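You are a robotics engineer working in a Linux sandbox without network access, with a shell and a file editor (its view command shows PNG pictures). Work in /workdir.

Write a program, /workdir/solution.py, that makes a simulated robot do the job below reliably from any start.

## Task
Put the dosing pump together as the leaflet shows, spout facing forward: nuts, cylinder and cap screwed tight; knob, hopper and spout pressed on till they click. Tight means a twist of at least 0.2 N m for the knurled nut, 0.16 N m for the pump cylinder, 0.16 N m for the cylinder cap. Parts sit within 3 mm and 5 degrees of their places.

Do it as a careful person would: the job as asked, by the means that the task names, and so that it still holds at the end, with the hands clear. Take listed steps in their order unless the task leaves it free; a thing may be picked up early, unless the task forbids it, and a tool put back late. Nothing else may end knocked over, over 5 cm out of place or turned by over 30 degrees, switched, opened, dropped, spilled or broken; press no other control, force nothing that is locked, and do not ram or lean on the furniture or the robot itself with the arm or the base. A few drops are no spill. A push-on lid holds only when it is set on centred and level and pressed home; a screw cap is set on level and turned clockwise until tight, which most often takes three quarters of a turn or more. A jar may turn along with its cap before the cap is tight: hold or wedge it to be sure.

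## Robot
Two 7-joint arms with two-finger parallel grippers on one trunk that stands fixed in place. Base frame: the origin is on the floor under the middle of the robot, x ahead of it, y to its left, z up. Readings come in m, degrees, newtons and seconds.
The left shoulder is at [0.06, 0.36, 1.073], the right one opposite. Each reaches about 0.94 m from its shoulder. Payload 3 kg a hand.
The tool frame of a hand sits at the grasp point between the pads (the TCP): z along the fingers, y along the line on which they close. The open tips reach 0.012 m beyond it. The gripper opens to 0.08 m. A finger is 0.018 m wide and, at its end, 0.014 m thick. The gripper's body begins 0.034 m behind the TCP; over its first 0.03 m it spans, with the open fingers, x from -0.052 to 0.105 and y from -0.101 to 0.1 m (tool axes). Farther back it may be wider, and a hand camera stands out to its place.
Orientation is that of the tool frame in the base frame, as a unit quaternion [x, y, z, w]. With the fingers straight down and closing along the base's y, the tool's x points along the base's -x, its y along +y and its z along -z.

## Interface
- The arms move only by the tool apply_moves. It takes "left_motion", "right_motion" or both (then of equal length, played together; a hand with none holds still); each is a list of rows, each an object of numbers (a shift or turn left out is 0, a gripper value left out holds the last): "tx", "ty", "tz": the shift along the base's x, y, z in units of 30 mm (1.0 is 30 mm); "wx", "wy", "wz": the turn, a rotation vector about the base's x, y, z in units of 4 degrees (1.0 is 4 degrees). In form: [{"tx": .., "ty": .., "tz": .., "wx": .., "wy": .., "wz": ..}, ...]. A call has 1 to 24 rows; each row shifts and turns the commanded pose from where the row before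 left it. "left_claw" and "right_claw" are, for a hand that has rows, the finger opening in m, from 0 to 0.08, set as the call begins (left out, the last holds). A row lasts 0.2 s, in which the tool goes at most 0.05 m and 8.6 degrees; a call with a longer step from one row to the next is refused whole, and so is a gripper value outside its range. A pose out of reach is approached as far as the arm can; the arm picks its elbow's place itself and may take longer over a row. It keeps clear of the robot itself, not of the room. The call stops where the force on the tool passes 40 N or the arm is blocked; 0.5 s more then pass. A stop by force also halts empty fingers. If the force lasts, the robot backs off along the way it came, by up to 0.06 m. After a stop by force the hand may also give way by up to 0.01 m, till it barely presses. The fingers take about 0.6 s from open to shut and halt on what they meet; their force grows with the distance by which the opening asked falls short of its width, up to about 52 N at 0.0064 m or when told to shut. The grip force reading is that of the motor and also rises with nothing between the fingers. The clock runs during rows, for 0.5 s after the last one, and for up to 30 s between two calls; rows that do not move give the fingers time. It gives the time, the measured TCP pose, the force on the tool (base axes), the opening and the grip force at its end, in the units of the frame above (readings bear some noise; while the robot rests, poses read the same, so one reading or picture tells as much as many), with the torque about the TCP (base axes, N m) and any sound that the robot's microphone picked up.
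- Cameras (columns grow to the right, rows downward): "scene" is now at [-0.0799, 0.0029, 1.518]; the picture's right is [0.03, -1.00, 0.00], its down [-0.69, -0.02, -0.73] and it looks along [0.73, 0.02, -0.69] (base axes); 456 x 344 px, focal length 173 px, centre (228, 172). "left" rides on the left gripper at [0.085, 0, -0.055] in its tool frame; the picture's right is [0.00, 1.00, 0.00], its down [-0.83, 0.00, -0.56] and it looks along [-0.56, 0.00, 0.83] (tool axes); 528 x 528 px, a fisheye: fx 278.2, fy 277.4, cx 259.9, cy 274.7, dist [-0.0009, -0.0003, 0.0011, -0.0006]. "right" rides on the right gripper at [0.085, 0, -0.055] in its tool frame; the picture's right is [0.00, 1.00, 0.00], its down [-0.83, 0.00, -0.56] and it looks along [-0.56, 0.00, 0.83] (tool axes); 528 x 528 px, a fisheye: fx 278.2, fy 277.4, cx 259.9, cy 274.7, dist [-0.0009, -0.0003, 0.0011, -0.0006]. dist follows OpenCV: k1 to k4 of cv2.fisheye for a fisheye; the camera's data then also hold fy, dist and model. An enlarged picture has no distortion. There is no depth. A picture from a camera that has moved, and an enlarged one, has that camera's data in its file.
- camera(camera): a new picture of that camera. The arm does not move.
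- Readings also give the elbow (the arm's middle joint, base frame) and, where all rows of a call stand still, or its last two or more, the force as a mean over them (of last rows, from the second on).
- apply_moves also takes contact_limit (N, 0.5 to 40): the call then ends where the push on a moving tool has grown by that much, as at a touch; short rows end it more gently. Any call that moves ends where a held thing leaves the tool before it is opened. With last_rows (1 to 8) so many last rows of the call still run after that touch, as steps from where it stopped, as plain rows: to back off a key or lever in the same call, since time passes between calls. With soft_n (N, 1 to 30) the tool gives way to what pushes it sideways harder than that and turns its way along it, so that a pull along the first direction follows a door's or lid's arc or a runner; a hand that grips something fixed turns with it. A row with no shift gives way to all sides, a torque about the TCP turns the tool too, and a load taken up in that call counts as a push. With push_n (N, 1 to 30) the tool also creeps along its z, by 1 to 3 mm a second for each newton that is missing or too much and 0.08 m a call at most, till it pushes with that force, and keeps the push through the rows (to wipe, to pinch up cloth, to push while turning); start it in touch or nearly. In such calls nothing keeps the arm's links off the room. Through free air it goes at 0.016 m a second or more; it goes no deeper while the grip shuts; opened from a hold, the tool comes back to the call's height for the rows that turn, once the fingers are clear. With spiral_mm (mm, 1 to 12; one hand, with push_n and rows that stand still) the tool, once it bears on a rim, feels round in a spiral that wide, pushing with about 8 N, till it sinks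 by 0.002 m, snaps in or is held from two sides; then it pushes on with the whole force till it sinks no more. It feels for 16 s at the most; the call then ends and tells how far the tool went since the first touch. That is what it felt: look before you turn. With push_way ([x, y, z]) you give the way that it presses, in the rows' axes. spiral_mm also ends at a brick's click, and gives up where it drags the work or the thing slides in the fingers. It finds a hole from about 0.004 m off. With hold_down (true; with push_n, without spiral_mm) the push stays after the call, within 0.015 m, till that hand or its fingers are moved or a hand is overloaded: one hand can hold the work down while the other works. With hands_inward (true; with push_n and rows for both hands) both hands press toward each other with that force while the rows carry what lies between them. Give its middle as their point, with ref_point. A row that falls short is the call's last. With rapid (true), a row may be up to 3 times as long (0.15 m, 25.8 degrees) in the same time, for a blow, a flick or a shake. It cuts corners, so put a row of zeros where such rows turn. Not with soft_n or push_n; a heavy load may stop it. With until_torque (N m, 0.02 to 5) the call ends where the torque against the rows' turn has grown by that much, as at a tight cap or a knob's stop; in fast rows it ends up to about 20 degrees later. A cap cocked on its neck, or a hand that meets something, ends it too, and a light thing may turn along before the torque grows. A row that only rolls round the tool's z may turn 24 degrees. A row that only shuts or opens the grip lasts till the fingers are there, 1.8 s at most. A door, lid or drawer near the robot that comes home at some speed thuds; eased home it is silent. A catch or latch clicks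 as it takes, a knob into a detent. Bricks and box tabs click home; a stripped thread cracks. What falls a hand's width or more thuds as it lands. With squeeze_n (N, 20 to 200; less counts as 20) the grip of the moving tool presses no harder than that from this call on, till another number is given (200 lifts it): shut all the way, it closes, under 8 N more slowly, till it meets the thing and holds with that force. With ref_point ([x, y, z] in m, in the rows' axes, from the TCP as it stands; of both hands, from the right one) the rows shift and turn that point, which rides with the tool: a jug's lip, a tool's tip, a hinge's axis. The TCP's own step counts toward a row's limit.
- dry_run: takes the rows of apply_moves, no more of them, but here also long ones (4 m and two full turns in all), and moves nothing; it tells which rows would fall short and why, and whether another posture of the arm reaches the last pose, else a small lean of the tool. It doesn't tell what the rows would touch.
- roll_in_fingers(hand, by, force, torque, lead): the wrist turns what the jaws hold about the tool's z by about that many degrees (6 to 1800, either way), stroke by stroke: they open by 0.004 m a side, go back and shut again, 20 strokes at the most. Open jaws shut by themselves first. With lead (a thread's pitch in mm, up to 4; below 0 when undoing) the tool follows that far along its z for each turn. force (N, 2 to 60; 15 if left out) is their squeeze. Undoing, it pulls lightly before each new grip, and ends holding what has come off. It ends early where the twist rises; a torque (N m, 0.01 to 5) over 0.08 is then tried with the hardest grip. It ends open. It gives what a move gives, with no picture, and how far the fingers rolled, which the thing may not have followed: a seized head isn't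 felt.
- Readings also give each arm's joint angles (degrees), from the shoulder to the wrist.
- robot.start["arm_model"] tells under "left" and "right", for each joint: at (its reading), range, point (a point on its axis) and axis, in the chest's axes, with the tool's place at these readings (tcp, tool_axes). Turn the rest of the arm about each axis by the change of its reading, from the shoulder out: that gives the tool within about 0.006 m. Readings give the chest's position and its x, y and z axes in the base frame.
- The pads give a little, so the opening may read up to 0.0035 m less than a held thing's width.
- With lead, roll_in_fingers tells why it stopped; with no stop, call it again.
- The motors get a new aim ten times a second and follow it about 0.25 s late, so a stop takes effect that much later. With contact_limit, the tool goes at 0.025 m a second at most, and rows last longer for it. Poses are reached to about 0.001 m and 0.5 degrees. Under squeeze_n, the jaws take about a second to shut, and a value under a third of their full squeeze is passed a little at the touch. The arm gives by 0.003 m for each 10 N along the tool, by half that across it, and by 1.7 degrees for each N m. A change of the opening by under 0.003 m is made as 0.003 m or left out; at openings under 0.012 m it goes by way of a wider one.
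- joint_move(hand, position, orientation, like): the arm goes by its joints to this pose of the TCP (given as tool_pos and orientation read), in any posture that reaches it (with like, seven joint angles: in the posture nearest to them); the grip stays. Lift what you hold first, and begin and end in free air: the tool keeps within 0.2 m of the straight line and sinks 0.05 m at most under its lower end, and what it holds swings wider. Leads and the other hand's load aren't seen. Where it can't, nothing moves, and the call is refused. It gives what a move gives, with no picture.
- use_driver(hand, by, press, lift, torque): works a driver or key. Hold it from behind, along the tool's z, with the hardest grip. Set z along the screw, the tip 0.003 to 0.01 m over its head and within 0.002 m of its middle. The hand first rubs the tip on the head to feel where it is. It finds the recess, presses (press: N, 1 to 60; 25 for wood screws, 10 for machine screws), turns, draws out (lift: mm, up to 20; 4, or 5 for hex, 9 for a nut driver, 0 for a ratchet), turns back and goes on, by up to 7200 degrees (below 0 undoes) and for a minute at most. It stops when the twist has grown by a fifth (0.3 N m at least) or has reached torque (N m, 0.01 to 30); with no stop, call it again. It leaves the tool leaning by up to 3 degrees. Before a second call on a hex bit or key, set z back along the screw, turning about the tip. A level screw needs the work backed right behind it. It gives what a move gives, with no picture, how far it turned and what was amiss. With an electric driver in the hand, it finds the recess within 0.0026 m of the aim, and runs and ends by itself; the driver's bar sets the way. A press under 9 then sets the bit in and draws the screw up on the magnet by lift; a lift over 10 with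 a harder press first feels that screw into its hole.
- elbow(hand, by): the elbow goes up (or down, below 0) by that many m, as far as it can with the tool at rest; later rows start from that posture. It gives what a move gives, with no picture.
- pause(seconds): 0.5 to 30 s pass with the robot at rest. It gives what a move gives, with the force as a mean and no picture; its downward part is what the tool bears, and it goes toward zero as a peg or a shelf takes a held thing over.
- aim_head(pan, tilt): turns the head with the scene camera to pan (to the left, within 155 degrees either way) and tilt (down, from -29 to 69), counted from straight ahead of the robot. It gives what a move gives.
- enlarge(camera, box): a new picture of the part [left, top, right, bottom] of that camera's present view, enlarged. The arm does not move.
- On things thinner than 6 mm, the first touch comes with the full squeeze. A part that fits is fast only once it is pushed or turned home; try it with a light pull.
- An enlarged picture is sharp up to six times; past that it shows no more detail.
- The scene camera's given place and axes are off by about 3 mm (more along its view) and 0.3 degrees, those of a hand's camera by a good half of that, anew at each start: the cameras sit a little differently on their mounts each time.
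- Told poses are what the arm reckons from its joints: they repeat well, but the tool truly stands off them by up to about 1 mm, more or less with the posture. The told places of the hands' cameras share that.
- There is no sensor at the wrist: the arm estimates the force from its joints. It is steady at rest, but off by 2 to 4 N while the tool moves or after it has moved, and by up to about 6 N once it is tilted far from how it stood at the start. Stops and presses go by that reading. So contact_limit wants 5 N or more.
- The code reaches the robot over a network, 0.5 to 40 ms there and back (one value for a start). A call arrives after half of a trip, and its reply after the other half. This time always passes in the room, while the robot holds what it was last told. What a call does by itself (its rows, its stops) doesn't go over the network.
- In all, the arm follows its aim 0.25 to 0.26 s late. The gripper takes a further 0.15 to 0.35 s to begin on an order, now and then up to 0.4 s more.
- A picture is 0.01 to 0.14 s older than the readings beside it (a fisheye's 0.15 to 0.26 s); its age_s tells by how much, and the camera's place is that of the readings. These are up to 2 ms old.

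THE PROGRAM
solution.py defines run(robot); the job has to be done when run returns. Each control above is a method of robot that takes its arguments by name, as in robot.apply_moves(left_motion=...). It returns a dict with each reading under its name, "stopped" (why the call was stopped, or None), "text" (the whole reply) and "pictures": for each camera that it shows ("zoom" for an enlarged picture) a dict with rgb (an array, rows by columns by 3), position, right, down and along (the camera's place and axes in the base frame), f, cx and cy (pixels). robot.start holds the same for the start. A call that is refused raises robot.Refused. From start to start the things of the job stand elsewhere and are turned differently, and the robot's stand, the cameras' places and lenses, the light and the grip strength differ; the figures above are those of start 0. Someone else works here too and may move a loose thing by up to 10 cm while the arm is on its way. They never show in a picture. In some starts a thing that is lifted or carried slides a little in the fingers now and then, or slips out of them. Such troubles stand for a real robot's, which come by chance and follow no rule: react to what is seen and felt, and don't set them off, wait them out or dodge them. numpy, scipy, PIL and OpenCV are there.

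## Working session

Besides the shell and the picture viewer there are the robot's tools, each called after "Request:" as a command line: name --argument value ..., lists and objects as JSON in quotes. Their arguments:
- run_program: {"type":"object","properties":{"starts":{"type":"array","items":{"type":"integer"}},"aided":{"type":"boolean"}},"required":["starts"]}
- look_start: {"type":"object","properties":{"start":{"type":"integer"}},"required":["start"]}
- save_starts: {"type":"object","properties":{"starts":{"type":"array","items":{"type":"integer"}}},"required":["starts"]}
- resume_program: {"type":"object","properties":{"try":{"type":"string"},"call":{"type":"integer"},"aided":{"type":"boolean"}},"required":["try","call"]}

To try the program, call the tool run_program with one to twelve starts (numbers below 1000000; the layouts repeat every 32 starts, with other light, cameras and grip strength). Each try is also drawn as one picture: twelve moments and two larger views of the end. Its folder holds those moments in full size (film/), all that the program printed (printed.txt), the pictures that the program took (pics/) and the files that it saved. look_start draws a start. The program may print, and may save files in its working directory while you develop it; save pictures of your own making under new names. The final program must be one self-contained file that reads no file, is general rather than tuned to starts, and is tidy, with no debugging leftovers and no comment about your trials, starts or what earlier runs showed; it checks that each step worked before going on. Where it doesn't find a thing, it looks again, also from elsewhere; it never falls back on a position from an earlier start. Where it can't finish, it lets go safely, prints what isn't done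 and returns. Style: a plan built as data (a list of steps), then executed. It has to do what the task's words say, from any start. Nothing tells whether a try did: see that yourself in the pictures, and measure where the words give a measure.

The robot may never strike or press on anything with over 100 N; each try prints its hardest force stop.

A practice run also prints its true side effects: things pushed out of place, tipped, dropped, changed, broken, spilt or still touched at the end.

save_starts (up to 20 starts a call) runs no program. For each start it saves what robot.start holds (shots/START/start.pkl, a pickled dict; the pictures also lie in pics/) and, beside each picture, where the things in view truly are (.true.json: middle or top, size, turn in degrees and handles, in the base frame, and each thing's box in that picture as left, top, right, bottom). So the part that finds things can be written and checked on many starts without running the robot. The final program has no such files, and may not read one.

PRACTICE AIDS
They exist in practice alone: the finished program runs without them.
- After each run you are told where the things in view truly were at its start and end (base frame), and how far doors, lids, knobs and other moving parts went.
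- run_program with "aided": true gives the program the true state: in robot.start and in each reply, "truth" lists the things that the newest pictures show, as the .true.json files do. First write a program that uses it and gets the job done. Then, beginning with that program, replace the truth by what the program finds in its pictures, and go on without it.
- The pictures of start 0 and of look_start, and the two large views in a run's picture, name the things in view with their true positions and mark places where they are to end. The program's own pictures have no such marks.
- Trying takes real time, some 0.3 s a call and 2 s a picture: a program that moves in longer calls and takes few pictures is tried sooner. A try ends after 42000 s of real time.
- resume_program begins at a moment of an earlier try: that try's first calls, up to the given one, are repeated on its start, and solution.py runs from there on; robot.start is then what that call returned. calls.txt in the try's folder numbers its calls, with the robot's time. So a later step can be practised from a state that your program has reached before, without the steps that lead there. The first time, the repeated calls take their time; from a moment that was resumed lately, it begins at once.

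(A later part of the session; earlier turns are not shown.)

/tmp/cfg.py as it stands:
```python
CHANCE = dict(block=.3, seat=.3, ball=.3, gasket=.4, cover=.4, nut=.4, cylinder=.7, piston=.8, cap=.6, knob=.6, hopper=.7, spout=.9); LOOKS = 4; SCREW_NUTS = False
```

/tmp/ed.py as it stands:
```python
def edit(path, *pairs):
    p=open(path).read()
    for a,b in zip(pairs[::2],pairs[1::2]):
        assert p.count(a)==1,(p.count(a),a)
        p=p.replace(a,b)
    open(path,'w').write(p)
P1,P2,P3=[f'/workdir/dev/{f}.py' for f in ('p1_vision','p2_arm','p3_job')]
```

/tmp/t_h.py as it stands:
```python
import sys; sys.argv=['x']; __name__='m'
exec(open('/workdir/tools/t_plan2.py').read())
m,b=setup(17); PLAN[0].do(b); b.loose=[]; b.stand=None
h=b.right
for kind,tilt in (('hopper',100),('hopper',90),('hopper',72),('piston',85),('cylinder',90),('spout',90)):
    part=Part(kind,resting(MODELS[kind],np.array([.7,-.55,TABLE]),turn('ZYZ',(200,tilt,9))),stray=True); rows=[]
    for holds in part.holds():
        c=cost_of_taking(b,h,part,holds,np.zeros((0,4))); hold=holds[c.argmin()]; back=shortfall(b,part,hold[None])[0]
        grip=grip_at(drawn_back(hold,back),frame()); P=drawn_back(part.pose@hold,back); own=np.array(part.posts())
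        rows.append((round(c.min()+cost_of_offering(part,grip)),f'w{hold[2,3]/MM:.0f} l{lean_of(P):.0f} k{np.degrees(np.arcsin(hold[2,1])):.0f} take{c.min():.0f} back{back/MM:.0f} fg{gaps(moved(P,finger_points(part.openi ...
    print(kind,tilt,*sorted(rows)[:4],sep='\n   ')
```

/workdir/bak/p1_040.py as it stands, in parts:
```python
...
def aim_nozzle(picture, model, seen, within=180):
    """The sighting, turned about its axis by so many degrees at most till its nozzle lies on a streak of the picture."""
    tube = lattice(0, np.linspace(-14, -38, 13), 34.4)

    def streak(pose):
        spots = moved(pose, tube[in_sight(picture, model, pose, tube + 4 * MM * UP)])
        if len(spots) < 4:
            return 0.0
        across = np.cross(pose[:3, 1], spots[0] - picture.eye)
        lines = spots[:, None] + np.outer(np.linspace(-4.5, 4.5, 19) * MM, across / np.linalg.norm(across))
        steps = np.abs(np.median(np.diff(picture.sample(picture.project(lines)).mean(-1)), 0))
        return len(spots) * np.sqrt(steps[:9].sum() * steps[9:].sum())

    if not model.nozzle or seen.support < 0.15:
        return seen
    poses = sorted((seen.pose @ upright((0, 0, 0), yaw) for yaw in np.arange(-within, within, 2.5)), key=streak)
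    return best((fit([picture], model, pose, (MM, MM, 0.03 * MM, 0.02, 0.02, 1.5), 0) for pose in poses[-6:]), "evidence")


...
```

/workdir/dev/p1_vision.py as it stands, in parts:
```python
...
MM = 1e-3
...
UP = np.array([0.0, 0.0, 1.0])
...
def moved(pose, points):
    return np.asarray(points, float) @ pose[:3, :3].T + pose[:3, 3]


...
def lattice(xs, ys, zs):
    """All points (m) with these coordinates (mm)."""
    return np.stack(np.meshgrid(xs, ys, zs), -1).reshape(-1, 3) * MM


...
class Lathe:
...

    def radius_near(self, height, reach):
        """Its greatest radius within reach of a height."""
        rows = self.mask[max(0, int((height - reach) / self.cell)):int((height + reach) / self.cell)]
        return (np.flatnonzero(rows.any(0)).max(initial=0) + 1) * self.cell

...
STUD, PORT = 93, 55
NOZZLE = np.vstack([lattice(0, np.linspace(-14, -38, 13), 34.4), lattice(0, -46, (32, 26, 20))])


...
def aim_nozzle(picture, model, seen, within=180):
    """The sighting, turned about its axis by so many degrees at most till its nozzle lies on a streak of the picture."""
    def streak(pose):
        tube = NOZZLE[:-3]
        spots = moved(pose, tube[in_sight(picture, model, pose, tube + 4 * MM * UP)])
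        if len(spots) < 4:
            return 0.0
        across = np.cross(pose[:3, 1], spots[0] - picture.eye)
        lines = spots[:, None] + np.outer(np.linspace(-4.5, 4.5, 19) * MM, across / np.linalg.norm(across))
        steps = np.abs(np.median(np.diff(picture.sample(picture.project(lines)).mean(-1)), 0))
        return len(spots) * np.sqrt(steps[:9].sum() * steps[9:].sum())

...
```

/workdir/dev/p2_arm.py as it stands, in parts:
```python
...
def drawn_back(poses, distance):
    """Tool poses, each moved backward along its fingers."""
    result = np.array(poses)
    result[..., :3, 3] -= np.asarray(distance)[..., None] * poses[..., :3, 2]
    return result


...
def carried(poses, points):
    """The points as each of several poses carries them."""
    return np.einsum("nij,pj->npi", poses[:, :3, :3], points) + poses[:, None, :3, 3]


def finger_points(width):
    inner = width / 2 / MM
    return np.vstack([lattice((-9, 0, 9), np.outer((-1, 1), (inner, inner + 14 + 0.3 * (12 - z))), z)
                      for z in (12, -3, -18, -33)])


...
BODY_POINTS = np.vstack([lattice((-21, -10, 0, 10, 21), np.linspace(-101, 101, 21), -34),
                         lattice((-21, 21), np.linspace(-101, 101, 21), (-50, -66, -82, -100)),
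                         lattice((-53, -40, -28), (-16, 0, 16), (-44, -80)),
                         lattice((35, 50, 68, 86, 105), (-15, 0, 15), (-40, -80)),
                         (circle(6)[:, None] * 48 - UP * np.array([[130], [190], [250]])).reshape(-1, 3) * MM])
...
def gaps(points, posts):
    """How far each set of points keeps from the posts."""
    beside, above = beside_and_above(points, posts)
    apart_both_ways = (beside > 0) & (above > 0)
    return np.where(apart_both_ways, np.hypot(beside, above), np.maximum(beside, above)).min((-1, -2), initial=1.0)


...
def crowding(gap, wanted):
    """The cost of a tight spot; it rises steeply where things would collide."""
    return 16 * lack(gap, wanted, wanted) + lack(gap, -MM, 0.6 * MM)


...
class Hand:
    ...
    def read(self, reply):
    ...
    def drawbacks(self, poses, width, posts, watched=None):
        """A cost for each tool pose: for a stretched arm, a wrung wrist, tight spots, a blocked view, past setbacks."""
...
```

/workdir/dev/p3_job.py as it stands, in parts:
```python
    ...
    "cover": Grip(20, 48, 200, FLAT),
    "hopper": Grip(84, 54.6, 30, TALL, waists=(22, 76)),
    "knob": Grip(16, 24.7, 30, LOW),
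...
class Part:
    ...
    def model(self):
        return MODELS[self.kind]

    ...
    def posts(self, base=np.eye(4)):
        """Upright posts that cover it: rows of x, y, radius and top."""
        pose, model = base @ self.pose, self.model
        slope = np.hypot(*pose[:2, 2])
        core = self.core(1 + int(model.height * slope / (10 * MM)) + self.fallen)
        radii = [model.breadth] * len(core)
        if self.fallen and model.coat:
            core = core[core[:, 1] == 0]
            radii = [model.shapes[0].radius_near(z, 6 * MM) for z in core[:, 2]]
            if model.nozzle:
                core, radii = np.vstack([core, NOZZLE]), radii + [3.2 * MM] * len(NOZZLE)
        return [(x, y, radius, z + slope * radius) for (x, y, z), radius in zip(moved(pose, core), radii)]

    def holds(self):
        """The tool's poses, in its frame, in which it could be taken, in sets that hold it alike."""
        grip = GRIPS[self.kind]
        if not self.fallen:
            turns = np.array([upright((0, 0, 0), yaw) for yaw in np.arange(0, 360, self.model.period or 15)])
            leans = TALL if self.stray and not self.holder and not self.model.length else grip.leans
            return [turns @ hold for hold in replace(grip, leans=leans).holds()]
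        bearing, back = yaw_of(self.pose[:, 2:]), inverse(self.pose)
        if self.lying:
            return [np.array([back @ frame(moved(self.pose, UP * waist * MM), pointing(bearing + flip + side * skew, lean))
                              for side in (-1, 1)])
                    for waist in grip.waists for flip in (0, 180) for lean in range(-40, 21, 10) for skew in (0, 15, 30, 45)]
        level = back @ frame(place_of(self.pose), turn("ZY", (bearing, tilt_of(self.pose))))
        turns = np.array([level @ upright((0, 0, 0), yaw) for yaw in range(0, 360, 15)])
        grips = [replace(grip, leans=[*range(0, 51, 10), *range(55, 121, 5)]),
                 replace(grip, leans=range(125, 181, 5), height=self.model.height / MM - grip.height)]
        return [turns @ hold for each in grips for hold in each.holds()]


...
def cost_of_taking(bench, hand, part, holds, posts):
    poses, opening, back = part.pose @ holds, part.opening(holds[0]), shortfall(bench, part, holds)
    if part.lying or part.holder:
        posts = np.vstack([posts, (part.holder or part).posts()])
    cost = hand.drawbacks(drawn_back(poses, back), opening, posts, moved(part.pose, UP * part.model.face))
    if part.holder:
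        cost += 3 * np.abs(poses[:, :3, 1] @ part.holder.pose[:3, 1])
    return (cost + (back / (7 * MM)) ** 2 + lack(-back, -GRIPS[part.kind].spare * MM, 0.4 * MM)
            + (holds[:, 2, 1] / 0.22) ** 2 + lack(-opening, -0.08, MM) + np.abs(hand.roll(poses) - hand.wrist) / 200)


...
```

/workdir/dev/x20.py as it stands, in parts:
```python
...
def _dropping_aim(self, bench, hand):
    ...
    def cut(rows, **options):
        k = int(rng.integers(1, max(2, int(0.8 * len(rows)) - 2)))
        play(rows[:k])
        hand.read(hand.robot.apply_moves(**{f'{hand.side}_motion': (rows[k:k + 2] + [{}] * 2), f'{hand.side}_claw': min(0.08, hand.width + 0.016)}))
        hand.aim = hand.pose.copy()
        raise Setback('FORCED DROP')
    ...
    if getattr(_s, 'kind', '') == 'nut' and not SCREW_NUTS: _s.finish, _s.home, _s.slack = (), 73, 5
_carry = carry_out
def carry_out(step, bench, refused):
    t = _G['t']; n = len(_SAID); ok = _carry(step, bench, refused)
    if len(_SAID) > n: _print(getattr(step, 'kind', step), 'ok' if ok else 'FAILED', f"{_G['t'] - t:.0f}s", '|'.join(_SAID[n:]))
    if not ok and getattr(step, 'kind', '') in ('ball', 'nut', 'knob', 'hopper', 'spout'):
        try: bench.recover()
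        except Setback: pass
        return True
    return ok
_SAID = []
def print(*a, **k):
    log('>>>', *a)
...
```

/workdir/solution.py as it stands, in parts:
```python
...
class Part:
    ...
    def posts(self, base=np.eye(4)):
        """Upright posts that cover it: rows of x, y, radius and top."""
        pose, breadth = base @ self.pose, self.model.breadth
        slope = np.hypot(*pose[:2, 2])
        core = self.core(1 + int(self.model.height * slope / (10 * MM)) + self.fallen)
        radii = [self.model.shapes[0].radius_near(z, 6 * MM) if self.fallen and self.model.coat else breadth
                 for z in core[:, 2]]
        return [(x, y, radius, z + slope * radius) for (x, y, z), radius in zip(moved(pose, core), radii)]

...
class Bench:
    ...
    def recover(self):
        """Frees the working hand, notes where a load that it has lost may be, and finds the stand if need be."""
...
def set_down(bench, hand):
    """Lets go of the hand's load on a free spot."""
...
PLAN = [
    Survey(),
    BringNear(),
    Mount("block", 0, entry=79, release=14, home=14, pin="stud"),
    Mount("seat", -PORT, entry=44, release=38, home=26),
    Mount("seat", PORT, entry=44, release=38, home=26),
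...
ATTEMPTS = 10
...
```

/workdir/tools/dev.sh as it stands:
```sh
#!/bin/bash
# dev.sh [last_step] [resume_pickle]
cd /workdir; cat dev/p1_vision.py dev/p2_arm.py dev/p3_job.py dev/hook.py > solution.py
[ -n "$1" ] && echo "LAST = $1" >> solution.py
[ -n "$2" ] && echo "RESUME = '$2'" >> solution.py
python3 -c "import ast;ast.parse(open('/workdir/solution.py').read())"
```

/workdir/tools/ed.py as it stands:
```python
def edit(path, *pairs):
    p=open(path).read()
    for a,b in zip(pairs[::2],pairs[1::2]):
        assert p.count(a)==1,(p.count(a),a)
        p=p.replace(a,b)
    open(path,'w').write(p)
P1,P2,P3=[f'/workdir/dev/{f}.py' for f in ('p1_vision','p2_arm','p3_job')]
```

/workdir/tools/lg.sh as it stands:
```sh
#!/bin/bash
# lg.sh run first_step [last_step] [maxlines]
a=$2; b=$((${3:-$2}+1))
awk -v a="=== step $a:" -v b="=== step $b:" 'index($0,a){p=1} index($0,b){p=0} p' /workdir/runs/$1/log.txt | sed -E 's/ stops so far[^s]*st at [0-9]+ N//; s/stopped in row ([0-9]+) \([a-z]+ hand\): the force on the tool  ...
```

```bash
cd /workdir && sed -i 's/round(c.min()+cost_of_offering(part,grip))/round(min(9999,c.min()+cost_of_offering(part,grip)))/' /tmp/t_h.py && python3 /tmp/t_h.py
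```

```text
hopper
   100
   (71, 'w76 l10 k15 take67 back0 fg4 bg-1 e110')
   (77, 'w22 l-0 k15 take75 back0 fg-3 bg12 e100')
   (77, 'w76 l-0 k15 take48 back0 fg5 bg3 e100')
   (78, 'w22 l-0 k0 take76 back0 fg-0 bg12 e100')
hopper
   90
   (77, 'w22 l-0 k15 take75 back0 fg-3 bg6 e90')
   (80, 'w22 l-0 k0 take78 back0 fg-0 bg6 e90')
   (84, 'w76 l10 k15 take52 back0 fg5 bg2 e100')
   (85, 'w22 l10 k0 take83 back0 fg-1 bg7 e100')
hopper
   72
   (118, 'w22 l20 k-0 take116 back1 fg-3 bg2 e92')
   (122, 'w22 l10 k-0 take120 back0 fg-2 bg-2 e82')
   (166, 'w22 l10 k14 take164 back0 fg-6 bg-2 e81')
   (184, 'w22 l-0 k-0 take182 back0 fg-1 bg-5 e72')
piston
   85
   (16, 'w60 l10 k45 take13 back0 fg3 bg21 e93')
   (16, 'w60 l20 k45 take14 back0 fg3 bg16 e103')
   (17, 'w60 l10 k30 take14 back0 fg4 bg21 e94')
   (18, 'w60 l20 k30 take16 back0 fg3 bg14 e104')
cylinder
   90
   (14, 'w24 l0 k45 take12 back0 fg4 bg17 e90')
   (15, 'w24 l0 k30 take13 back0 fg5 bg17 e90')
   (15, 'w24 l10 k45 take13 back0 fg3 bg13 e100')
   (16, 'w24 l-10 k30 take14 back0 fg3 bg13 e80')
spout
   90
   (14, 'w18 l0 k45 take12 back3 fg4 bg27 e90')
   (15, 'w18 l10 k45 take13 back5 fg3 bg26 e100')
   (16, 'w18 l0 k30 take14 back3 fg5 bg27 e90')
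   (16, 'w18 l10 k30 take14 back5 fg5 bg26 e100')
```

```bash
cd /workdir && python3 - <<'EOF'
exec(open('tools/ed.py').read())
edit(P1,'''NOZZLE = np.vstack([lattice(0, np.linspace(-14, -38, 13), 34.4), lattice(0, -46, (32, 26, 20))])
''','','''    def streak(pose):
        tube = NOZZLE[:-3]
''','''    tube = lattice(0, np.linspace(-14, -38, 13), 34.4)

    def streak(pose):
''','''    def radius_near(self, height, reach):''','''    def gaps(self, points):
        """How far each set of points keeps from it."""
        x, y, z = np.moveaxis(moved(self.back, points)[..., None], -2, 0)
        radii, heights = np.linspace(self.profile[:-1], self.profile[1:], 8).reshape(-1, 2).T
        return np.hypot(np.maximum(np.hypot(x, y) - radii, 0), np.maximum(np.abs(z - heights) - MM, 0)).min((-1, -2))

    def radius_near(self, height, reach):''')
edit(P3,'''        pose, model = base @ self.pose, self.model
        slope = np.hypot(*pose[:2, 2])
        core = self.core(1 + int(model.height * slope / (10 * MM)) + self.fallen)
        radii = [model.breadth] * len(core)
        if self.fallen and model.coat:
            core = core[core[:, 1] == 0]
            radii = [model.shapes[0].radius_near(z, 6 * MM) for z in core[:, 2]]
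            if model.nozzle:
                core, radii = np.vstack([core, NOZZLE]), radii + [3.2 * MM] * len(NOZZLE)
''','''        pose, breadth = base @ self.pose, self.model.breadth
        slope = np.hypot(*pose[:2, 2])
        core = self.core(1 + int(self.model.height * slope / (10 * MM)) + self.fallen)
        radii = [self.model.shapes[0].radius_near(z, 6 * MM) if self.fallen and self.model.coat else breadth
                 for z in core[:, 2]]
''','''    if part.lying or part.holder:
        posts = np.vstack([posts, (part.holder or part).posts()])
    cost = hand.drawbacks(drawn_back(poses, back), opening, posts, moved(part.pose, UP * part.model.face))
    if part.holder:
        cost += 3 * np.abs(poses[:, :3, 1] @ part.holder.pose[:3, 1])
''','''    posts = np.vstack([posts, part.holder.posts()]) if part.holder else posts
    cost = hand.drawbacks(drawn_back(poses, back), opening, posts, moved(part.pose, UP * part.model.face))
    if part.holder:
        cost += 3 * np.abs(poses[:, :3, 1] @ part.holder.pose[:3, 1])
    if part.lying:
        gripper = carried(drawn_back(holds, back), np.vstack([BODY_POINTS, finger_points(opening)]))
        cost += sum(3 * crowding(shape.gaps(gripper), 5 * MM) for shape in part.model.shapes if isinstance(shape, Lathe))
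''','waists=(22, 76)','waists=(22, 74)','for lean in range(-40, 21, 10) for skew in (0, 15, 30, 45)]','for lean in range(-40, 31, 10) for skew in (0, 15, 30, 45)]')
EOF
sed -i "s/(200,tilt,9)/(20,tilt,9)/; s/\[:4\]/[:3]/" /tmp/t_h.py; python3 /tmp/t_h.py | cut -c1-60 | paste - - - - - | cut -c1-220
(timeout 500 python3 tools/t_drop.py 1 16 cylinder,piston,hopper,spout > /tmp/a.txt 2>&1 & timeout 500 python3 tools/t_drop.py 2 16 cylinder,piston,hopper,spout > /tmp/b.txt 2>&1; wait); cat /tmp/a.txt /tmp/b.txt | grep -v " t0 .* ok t.. cpu" | cut -c1-170
```

```text
hopper	   100	   (2, 'w22 l-0 k-0 take0 back0 fg-0 bg12 e100')	   (2, 'w22 l-10 k-0 take0 back0 fg-2 bg8 e90')	   (2, 'w22 l-20 k0 take0 back0 fg-4 bg3 e80')
hopper	   90	   (2, 'w22 l-10 k0 take0 back0 fg-2 bg2 e80')	   (2, 'w22 l0 k0 take0 back0 fg-0 bg6 e90')	   (2, 'w22 l10 k0 take0 back0 fg-1 bg7 e100')
hopper	   72	   (2, 'w22 l10 k0 take0 back0 fg-2 bg-2 e82')	   (2, 'w22 l20 k0 take0 back1 fg-3 bg2 e92')	   (6, 'w22 l20 k14 take4 back1 fg-7 bg1 e91')
piston	   85	   (2, 'w32 l0 k0 take0 back0 fg-1 bg23 e85')	   (2, 'w32 l10 k0 take0 back0 fg-1 bg19 e95')	   (2, 'w32 l20 k0 take0 back0 fg-1 bg15 e105')
cylinder	   90	   (2, 'w24 l-10 k0 take0 back0 fg6 bg13 e80')	   (2, 'w24 l0 k0 take0 back0 fg6 bg17 e90')	   (2, 'w24 l10 k0 take0 back0 fg6 bg13 e100')
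spout	   90	   (2, 'w18 l0 k0 take0 back3 fg-6 bg27 e90')	   (4, 'w18 l0 k15 take2 back3 fg-6 bg27 e90')	   (4, 'w18 l10 k15 take2 back5 fg-7 bg26 e100')
0 s15 cylinder t90 table (0.75,-0.12) ok t41 cpu3.0  [mv cyli t90 r l-0 w24 k0 off=2]
2 s14 hopper t100 tray (0.86,-0.26) ok t62 cpu3.9 gap2 [mv hopp t100 r l10 w22 k0 set=17] [mv hopp t90 r l-10 w22 k0 off=6]
4 s3 cylinder t90 tray (0.85,-0.16) ok t38 cpu1.9 gap4 [mv cyli t90 r l20 w50 k30 off=22]
5 s24 piston t85 tray (0.72,-0.20) ok t36 cpu3.0  [mv pist t85 r l0 w32 k0 off=2]
8 s12 cylinder t90 tray (0.79,-0.13) ok t38 cpu2.1  [mv cyli t90 r l10 w50 k0 off=8]
9 s22 piston t85 tray (0.77,-0.30) ok t57 cpu7.6  [mv pist t85 r l30 w32 k30 off=67] [mv pist t85 r l30 w32 k30 off=67] [mv pist t85 r l30 w32 k30 off=67] [mv pist t85 r 
10 s25 hopper t100 tray (0.84,-0.23) ok t41 cpu1.8  [mv hopp t100 r l10 w22 k0 off=3]
12 s1 cylinder t90 stand (0.69,-0.02) ok t32 cpu2.7  [mv cyli t90 l l-0 w24 k15 off=4]
13 s13 piston t85 tray (0.83,-0.22) ok t40 cpu2.5  [mv pist t85 r l10 w60 k0 off=3]
14 s17 hopper t100 table (0.68,-0.15) ok t40 cpu2.7 gap3 [mv hopp t100 r l-20 w22 k0 off=2]
0 s26 cylinder t90 table (0.82,-0.02) ok t42 cpu2.3 reach3 [mv cyli t90 r l-10 w24 k45 off=19]
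1 s31 piston t85 tray (0.82,-0.24) ok t57 cpu5.4  [mv pist t85 r l-40 w32 k45 set=99] [mv pist t85 r l-40 w32 k45 set=99] [mv pist t85 r l-40 w32 k45 set=99] [mv pist t85
2 s9 hopper t100 tray (0.83,-0.38) ok t41 cpu1.6 gap-1 [mv hopp t100 r l10 w74 k15 off=7] hopp:l-10=14
4 s8 cylinder t90 table (0.92,-0.05) FAIL no hand gets at the cylinder t0 cpu0.1  [mv cyli t90 none] [mv cyli t90 none] [mv cyli t90 none]
5 s26 piston t85 stand (0.69,0.09) ok t40 cpu3.1  [mv pist t85 r l30 w60 k15 set=9]
9 s8 piston t85 tray (0.82,-0.20) ok t57 cpu5.3  [mv pist t85 r l30 w32 k45 off=607] [mv pist t85 r l30 w32 k45 off=607] [mv pist t85 r l30 w32 k45 off=607] [mv pist t85 
11 s12 spout t90 stand (0.66,0.05) FAIL no hand gets at the spout t0 cpu0.7  [mv spou t90 r l-0 w18 k45 off=15720]
12 s28 cylinder t90 tray (0.83,-0.09) ok t39 cpu1.7 gap3 [mv cyli t90 r l20 w24 k0 off=14]
14 s0 hopper t100 table (0.78,-0.11) ok t45 cpu1.9 gap-1 [mv hopp t100 r l10 w74 k15 off=10] hopp:l20=14
```

```bash
cd /workdir && python3 - <<'EOF'
exec(open('tools/ed.py').read())
edit('/workdir/dev/x20.py',"k = int(rng.integers(1, max(2, int(0.8 * len(rows)) - 2)))","k = int(rng.integers(1, 4 if rng.random() < 0.65 else max(2, int(0.8 * len(rows)) - 2)))",
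"_carry = carry_out\n","PLAN[:] = [s for s in PLAN if getattr(s, 'kind', '') not in SKIP]\n_carry = carry_out\n",
"('ball', 'nut', 'knob', 'hopper', 'spout'):\n        try: bench.recover()\n","('ball', 'nut', 'knob', 'hopper', 'spout'):\n        try:\n            bench.recover()\n            if bench.busy and bench.busy.load: set_down(bench, bench.busy)\n")
edit('/workdir/dev/x20.py',"_SAID = []\n","_SAID, ATTEMPTS = [], 6\n")
EOF
echo "CHANCE = dict(cylinder=1, piston=1, hopper=1, spout=1); LOOKS = 4; SCREW_NUTS = False; SKIP = ('seat', 'ball', 'nut')" > /tmp/cfg.py; tools/dev.sh; cat /tmp/cfg.py dev/x20.py >> solution.py
```

```text
(no output)
```

Request:
run_program --starts '[1,6,11,16]' --aided true

```text
start 1: the program ran to its end; ended at 853 s after 419 calls; force stops 0; side effects: none; picture: runs/041_start1/film.png
truly, at the start (base frame, m): pump stand middle [0.776, 0.034, 0.78], turned 71.0 degrees; valve block middle [0.81, 0.416, 0.76], turned -13.0 degrees; pump gasket middle [0.792, 0.337, 0.758], turned -13.0 degrees; valve cover middle [0.774, 0.258, 0.755], turned -13.0 degrees; valve seat middle [0.772, -0.204, 0.757], turned -92.0 degrees; valve ball middle [0.706, -0.201, 0.753], turned -92.0 degrees; valve seat middle [0.77, -0.28, 0.757], turned -92.0 degrees; valve ball middle [0.704, -0.277, 0.753], turned -92.0 degrees; pump piston middle [0.901, -0.284, 0.795], turned -92.0 degrees; knurled nut middle [0.701, -0.353, 0.754], turned -92.0 degrees; knurled nut middle [0.767, -0.356, 0.754], turned -92.0 degrees; pump cylinder middle [0.904, -0.208, 0.783], turned -92.0 degrees; cylinder cap middle [0.838, -0.206, 0.753], turned -92.0 degrees; piston knob middle [0.836, -0.282, 0.756], turned -92.0 degrees; pump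 hopper middle [0.899, -0.36, 0.791], turned -92.0 degrees; pump spout middle [0.828, -0.372, 0.767], turned -2.0 degrees
truly, at the end (base frame, m): pump stand middle [0.696, 0.035, 0.78], turned 108.0 degrees; valve block middle [0.696, 0.036, 0.769], turned -72.0 degrees; pump gasket middle [0.696, 0.034, 0.785], turned -71.0 degrees; valve cover middle [0.696, 0.035, 0.797], turned 109.0 degrees; valve seat middle [0.772, -0.204, 0.757], turned -92.0 degrees; valve ball middle [0.706, -0.202, 0.753], turned -92.0 degrees; valve seat middle [0.77, -0.28, 0.757], turned -92.0 degrees; valve ball middle [0.704, -0.277, 0.753], turned -92.0 degrees; pump piston middle [0.696, 0.035, 0.862], turned 143.0 degrees; knurled nut middle [0.729, -0.366, 0.754], turned -91.0 degrees; knurled nut middle [0.767, -0.356, 0.754], turned -92.0 degrees; pump cylinder middle [0.696, 0.035, 0.835], turned 54.0 degrees; cylinder cap middle [0.696, 0.035, 0.872], turned -71.0 degrees; piston knob middle [0.696, 0.035, 0.915], turned -78.0 degrees; pump hopper middle [0.714, -0.018, 0.843], turned -12.0 degrees; pump spout middle [0.698, 0.093, 0.819], turned 109.0 degrees
cylinder ok 254s F
piston ok 136s F|the piston didn't go in
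hopper ok 67s F
spout ok 168s F

start 6: the program ran to its end; ended at 825 s after 422 calls; force stops 0; side effects: none; picture: runs/041_start6/film.png
truly, at the start (base frame, m): pump stand middle [0.781, 0.16, 0.78], turned 173.0 degrees; valve block middle [0.716, 0.477, 0.76], turned -4.0 degrees; pump gasket middle [0.71, 0.396, 0.758], turned -4.0 degrees; valve cover middle [0.704, 0.316, 0.755], turned -4.0 degrees; valve seat middle [0.676, -0.122, 0.757], turned -88.0 degrees; valve ball middle [0.61, -0.124, 0.753], turned -88.0 degrees; valve seat middle [0.679, -0.198, 0.757], turned -88.0 degrees; valve ball middle [0.613, -0.2, 0.753], turned -88.0 degrees; pump piston middle [0.811, -0.194, 0.795], turned -88.0 degrees; knurled nut middle [0.615, -0.276, 0.754], turned -88.0 degrees; knurled nut middle [0.681, -0.274, 0.754], turned -88.0 degrees; pump cylinder middle [0.808, -0.118, 0.783], turned -88.0 degrees; cylinder cap middle [0.742, -0.12, 0.753], turned -88.0 degrees; piston knob middle [0.745, -0.196, 0.756], turned -88.0 degrees; pump hopper middle [0.813, -0.27, 0.791], turned -88.0 degrees; pump spout middle [0.742, -0.287, 0.767], turned 2.0 degrees
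truly, at the end (base frame, m): pump stand middle [0.655, 0.029, 0.78], turned 164.0 degrees; valve block middle [0.655, 0.03, 0.769], turned -16.0 degrees; pump gasket middle [0.655, 0.029, 0.785], turned -17.0 degrees; valve cover middle [0.656, 0.029, 0.797], turned 164.0 degrees; valve seat middle [0.681, -0.129, 0.757], turned -87.0 degrees; valve ball middle [0.615, -0.127, 0.753], turned -96.0 degrees; valve seat middle [0.683, -0.2, 0.757], turned -88.0 degrees; valve ball middle [0.618, -0.203, 0.753], turned -79.0 degrees; pump piston middle [0.656, 0.029, 0.862], turned -66.0 degrees; knurled nut middle [0.62, -0.279, 0.754], turned -87.0 degrees; knurled nut middle [0.686, -0.276, 0.754], turned -88.0 degrees; pump cylinder middle [0.656, 0.029, 0.835], turned 3.0 degrees; cylinder cap middle [0.656, 0.029, 0.872], turned -74.0 degrees; piston knob middle [0.656, 0.029, 0.915], turned -75.0 degrees; pump hopper middle [0.709, 0.014, 0.843], turned -58.0 degrees; pump spout middle [0.609, 0.064, 0.819], turned 163.0 degrees
block ok 58s stopped in row 3 (left hand): the held thing|stopped in row 1 (left hand): the held thing
cylinder ok 205s F|stopped in row 2 (left hand): the held thing
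piston ok 50s stopped in row 3 (right hand): the held thin
hopper ok 130s F
spout ok 140s F

start 11: the program ran to its end; ended at 829 s after 405 calls; force stops 0; side effects: none; picture: runs/041_start11/film.png
truly, at the start (base frame, m): pump stand middle [0.697, 0.142, 0.78], turned -12.0 degrees; valve block middle [0.749, 0.493, 0.76], turned 3.0 degrees; pump gasket middle [0.753, 0.412, 0.758], turned 3.0 degrees; valve cover middle [0.757, 0.331, 0.755], turned 3.0 degrees; valve seat middle [0.723, -0.138, 0.757], turned -104.0 degrees; valve ball middle [0.659, -0.122, 0.753], turned -104.0 degrees; valve seat middle [0.705, -0.212, 0.757], turned -104.0 degrees; valve ball middle [0.641, -0.196, 0.753], turned -104.0 degrees; pump piston middle [0.833, -0.244, 0.795], turned -104.0 degrees; knurled nut middle [0.622, -0.27, 0.754], turned -104.0 degrees; knurled nut middle [0.687, -0.286, 0.754], turned -104.0 degrees; pump cylinder middle [0.851, -0.17, 0.783], turned -104.0 degrees; cylinder cap middle [0.787, -0.154, 0.753], turned -104.0 degrees; piston knob middle [0.769, -0.228, 0.756], turned -104.0 degrees; pump hopper middle [0.815, -0.318, 0.791], turned -104.0 degrees; pump spout middle [0.742, -0.315, 0.767], turned -14.0 degrees
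truly, at the end (base frame, m): pump stand middle [0.661, 0.083, 0.78], turned -44.0 degrees; valve block middle [0.66, 0.084, 0.769], turned -44.0 degrees; pump gasket middle [0.661, 0.083, 0.785], turned -43.0 degrees; valve cover middle [0.66, 0.084, 0.797], turned -43.0 degrees; valve seat middle [0.723, -0.138, 0.757], turned -104.0 degrees; valve ball middle [0.659, -0.123, 0.753], turned -104.0 degrees; valve seat middle [0.704, -0.212, 0.757], turned -104.0 degrees; valve ball middle [0.64, -0.196, 0.753], turned -104.0 degrees; pump piston middle [0.66, 0.084, 0.862], turned 115.0 degrees; knurled nut middle [0.622, -0.27, 0.754], turned -104.0 degrees; knurled nut middle [0.686, -0.286, 0.754], turned -104.0 degrees; pump cylinder middle [0.66, 0.084, 0.835], turned -92.0 degrees; cylinder cap middle [0.66, 0.084, 0.872], turned -100.0 degrees; piston knob middle [0.66, 0.084, 0.915], turned -73.0 degrees; pump hopper middle [0.62, 0.121, 0.843], turned -85.0 degrees; pump spout middle [0.686, 0.031, 0.819], turned -44.0 degrees
cylinder ok 103s F
piston ok 216s F|the hopper is not where it was
hopper ok 137s F
spout ok 138s F

start 16: the program ran to its end; ended at 1061 s after 484 calls; force stops 0; side effects: none; picture: runs/041_start16/film.png
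truly, at the start (base frame, m): pump stand middle [0.795, 0.03, 0.78], turned 24.0 degrees; valve block middle [0.784, 0.427, 0.76], turned 4.0 degrees; pump gasket middle [0.79, 0.347, 0.758], turned 4.0 degrees; valve cover middle [0.796, 0.266, 0.755], turned 4.0 degrees; valve seat middle [0.737, -0.185, 0.757], turned -76.0 degrees; valve ball middle [0.673, -0.201, 0.753], turned -76.0 degrees; valve seat middle [0.756, -0.259, 0.757], turned -76.0 degrees; valve ball middle [0.692, -0.275, 0.753], turned -76.0 degrees; pump piston middle [0.884, -0.227, 0.795], turned -76.0 degrees; knurled nut middle [0.71, -0.349, 0.754], turned -76.0 degrees; knurled nut middle [0.774, -0.333, 0.754], turned -76.0 degrees; pump cylinder middle [0.866, -0.154, 0.783], turned -76.0 degrees; cylinder cap middle [0.801, -0.17, 0.753], turned -76.0 degrees; piston knob middle [0.82, -0.243, 0.756], turned -76.0 degrees; pump hopper middle [0.902, -0.301, 0.791], turned -76.0 degrees; pump spout middle [0.837, -0.333, 0.767], turned 14.0 degrees
truly, at the end (base frame, m): pump stand middle [0.654, 0.025, 0.78], turned 86.0 degrees; valve block middle [0.654, 0.026, 0.769], turned -94.0 degrees; pump gasket middle [0.655, 0.025, 0.785], turned -94.0 degrees; valve cover middle [0.655, 0.026, 0.797], turned 86.0 degrees; valve seat middle [0.737, -0.185, 0.757], turned -76.0 degrees; valve ball middle [0.673, -0.201, 0.753], turned -76.0 degrees; valve seat middle [0.765, -0.257, 0.757], turned -86.0 degrees; valve ball middle [0.692, -0.275, 0.753], turned -76.0 degrees; pump piston middle [0.655, 0.026, 0.862], turned 43.0 degrees; knurled nut middle [0.71, -0.349, 0.754], turned -76.0 degrees; knurled nut middle [0.774, -0.333, 0.754], turned -76.0 degrees; pump cylinder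 middle [0.655, 0.026, 0.835], turned -59.0 degrees; cylinder cap middle [0.655, 0.026, 0.872], turned -45.0 degrees; piston knob middle [0.655, 0.026, 0.915], turned -50.0 degrees; pump hopper middle [0.662, -0.119, 0.761], turned 154.0 degrees; pump spout middle [0.679, 0.079, 0.819], turned 85.0 degrees
cylinder ok 104s F
piston ok 129s F
hopper FAILED 343s F|the fingers met something on the way to the |the fingers met something on the way to the |the fingers met something on the way to the |the fingers met something on the way to the |the fingers met something on the way to the 
spout ok 166s F
```

```bash
cd /workdir; cp dev/p1_vision.py bak/p1_041.py; cp dev/p2_arm.py bak/p2_041.py; cp dev/p3_job.py bak/p3_041.py; cp dev/hook.py bak/hook_041.py; W=175 tools/lg.sh 041_start16 15 15 48
```

```text
279 === step 15: setting the hopper in on the IN side,pressing it on   cpu 113 wall 733
279 plan mount hopper tilt 0 cost 2.3
280 R r20 dt6.0 claw: 0.0756 [902.7,-302.0,873.3] y30 l20 q7 -50 F [-1.9,-1.7,0.2] T0.06 w75.0
p83 282 fit hopper sup 0.75 col 0.99 m 188 at [903.2,-300.4,745.0] yaw -0.0 tilt 0.0 shift [0.2,-0.1,-0.0] | err [1.2,0.6] z -0.0 yaw 0.0
282 R r1 dt0.9  [903.3,-300.7,858.8] y30 l20 q7 -50 F [-1.2,-0.3,-0.5] T0.12 w75.0
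283 R r2 dt1.7 cl: 8 [903.0,-301.4,828.0] y30 l20 q7 -50 F [-0.9,0.8,0.5] T0.14 w75.0
284 R r2 dt1.5 sq: 30,claw: 0.0 [903.0,-301.3,828.2] y30 l20 q7 -50 F [-0.4,0.5,0.3] T0.14 w54.1
285 R r3 dt1.1  [903.3,-300.6,848.6] y30 l20 q7 -50 F [-1.4,-1.7,0.0] T0.11 w54.1
286 R r3 dt1.2  [903.2,-301.5,935.8] y30 l20 q7 -49 F [-2.2,-1.5,0.8] T0.07 w54.1
287 R r4 dt1.3 claw: 0.0701 [903.5,-300.9,994.9] y30 l20 q7 -46 F [-2.6,0.1,0.1] T0.05 w70.1 heard: thud
287 >>> Setback in setting the hopper in on the IN side,pressing it on: FORCED DROP
288 R r3 dt2.8 claw: 0.0 [903.5,-301.0,994.9] y30 l20 q7 -46 F [-2.5,0.1,0.1] T0.06 w0.0
289 R r1 dt0.9 claw: 0.012 [903.5,-301.1,994.9] y30 l20 q7 -46 F [-2.5,0.1,0.2] T0.05 w12.0
290 R r3 dt2.1 cl: 20 [903.3,-301.2,1023.8] y30 l20 q7 -44 F [-1.4,-0.1,-2.3] T0.13 w12.0
291 R r8 dt2.2 claw: 0.08 [860.6,-303.1,881.5] y45 l-0 q7 -53 F [-1.1,0.1,-0.1] T0.08 w80.0
293 R r17 dt4.0 claw: 0.08 [860.9,-303.5,881.4] y165 l0 q7 -173 F [-0.8,0.2,-0.2] T0.02 w80.0
p85 294 fit stray hopper x2 m [0,-8,-12] sup 0.15 col 0.01 mid [917.0,-310.0,795.0] tilt 2 | err [34.0,-69.0,24.0] tilt 65 cpu 7.2
295 R r23 dt12.4 claw: 0.08 [817.4,-303.8,1009.5] y-0 l0 q7 -16 F [-1.4,-0.3,0.7] T-0.03 w80.0
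p89 299 fit stray hopper x1 m [162,124] sup 0.78 col 1.00 mid [885.0,-239.0,768.0] tilt 66 | err [2.0,2.0,-3.0] tilt 65 cpu 3.7
299 fit stray hopper x1 m [-6] sup 0.26 col 0.15 mid [911.0,-304.0,769.0] tilt 65 | err [28.0,-63.0,-2.0] tilt 65 cpu 4.2
299 fit stray hopper x1 m [0,-2] sup 0.19 col 0.01 mid [979.0,-154.0,789.0] tilt 1 | err [96.0,87.0,18.0] tilt 65 cpu 3.7
300 R r8 dt16.1 claw: 0.08 [854.2,-243.8,882.1] y30 l0 q7 -34 F [-2.2,-2.3,0.2] T0.03 w80.0
302 R r23 dt5.2 claw: 0.08 [854.3,-243.5,882.0] y180 l-0 q7 -184 F [-0.4,0.0,0.4] T0.07 w80.0
p91 303 fit stray hopper x2 m [117,-20,-27] sup 0.64 col 1.00 mid [884.0,-241.0,772.0] tilt 66 | err [1.0,0.0,1.0] tilt 65 cpu 7.5
303 plan mount hopper tilt 66 cost inf
303 plan move hopper tilt 66 at [884.0,-241.0,772.0] cost 28.0 right lean -40 heading 135 waist 74 skew -27 set_down cpu 0.5
304 R r11 dt10.8 claw: 0.08 [876.8,-216.1,843.4] y135 l-40 q7 -128 F [-1.2,-0.7,-0.5] T0.20 w80.0
p92 306 fit hopper sup 0.57 col 1.00 m 115 at [894.3,-281.0,752.9] yaw 101.8 tilt 65.7 shift [-1.0,-0.0,-0.2] | err [0.3,0.4] z 32.9 yaw 0.0 tilt 65
306 R r1 dt0.9  [876.3,-215.7,828.0] y135 l-40 q7 -125 F [-0.9,0.4,-0.5] T0.11 w80.0
307 R r2 dt2.3 cl: 8 [876.1,-216.1,782.7] y135 l-40 q7 -121 F [-1.5,0.7,1.0] T0.11 w80.0
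308 R r2 dt1.7 sq: 30,claw: 0.0 [876.1,-216.1,782.7] y135 l-40 q7 -121 F [-1.7,0.3,0.4] T0.14 w63.1
309 R r3 dt1.1  [876.0,-216.0,802.2] y135 l-40 q7 -122 F [-0.3,-0.1,-1.2] T0.18 w63.1
309 set down hopper
310 R r22 dt5.5  [798.0,-212.0,898.9] y-0 l0 q7 -7 F [-2.0,-0.6,-0.6] T0.10 w63.1
311 R r6 dt1.7  [798.2,-211.9,853.1] y-0 l22 q7 -18 F [-0.6,-1.7,0.7] T0.07 w63.1
312 R r3 dt2.2 cl: 8 [798.0,-212.2,817.5] y-0 l22 q7 -19 F [-0.7,1.0,0.8] T0.14 w63.1
313 R r1 dt1.1 claw: 0.0751 [798.0,-212.1,817.6] y-0 l22 q7 -19 F [-1.8,-0.3,0.9] T0.17 w75.0
314 R r5 dt1.5  [790.1,-211.2,947.2] y-0 l22 q7 -15 F [-1.3,0.5,-0.4] T0.06 w75.0
315 R r5 dt1.6  [790.6,-211.5,947.2] y-0 l0 q7 -7 F [-1.8,-0.5,-0.7] T0.04 w75.0
315 is down [797.0,-212.0,744.0]
316 R r5 dt1.6 claw: 0.08 [797.0,-212.0,881.8] y15 l0 q7 -22 F [-0.9,-1.2,0.5] T0.11 w80.0
318 R r23 dt5.2 claw: 0.08 [797.0,-212.2,881.9] y165 l-0 q7 -171 F [-1.7,0.1,0.4] T-0.04 w80.0
p94 319 fit stray hopper x2 m [149,0,-10] sup 0.68 col 1.00 mid [776.0,-191.0,766.0] tilt 72 | err [1.0,0.0,0.0] tilt 72 cpu 9.9
319 plan mount hopper tilt 72 cost inf
319 plan move hopper tilt 72 at [776.0,-191.0,766.0] cost 25.7 right lean -20 heading 83 waist 74 skew 14 set_down cpu 2.1
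320 R r14 dt15.4 claw: 0.0736 [766.0,-215.3,834.3] y83 l-20 q7 -85 F [-0.3,1.3,-1.0] T-0.01 w73.9
p95 322 fit hopper sup 0.71 col 0.98 m 187 at [791.8,-149.9,751.9] yaw -114.1 tilt 72.1 shift [-0.7,0.2,-0.2] | err [0.6,0.4] z 37.9 yaw 0.0 tilt 72
322 R r1 dt0.9  [765.6,-215.0,820.1] y83 l-20 q7 -85 F [-0.5,-0.1,-1.1] T0.11 w73.9
```

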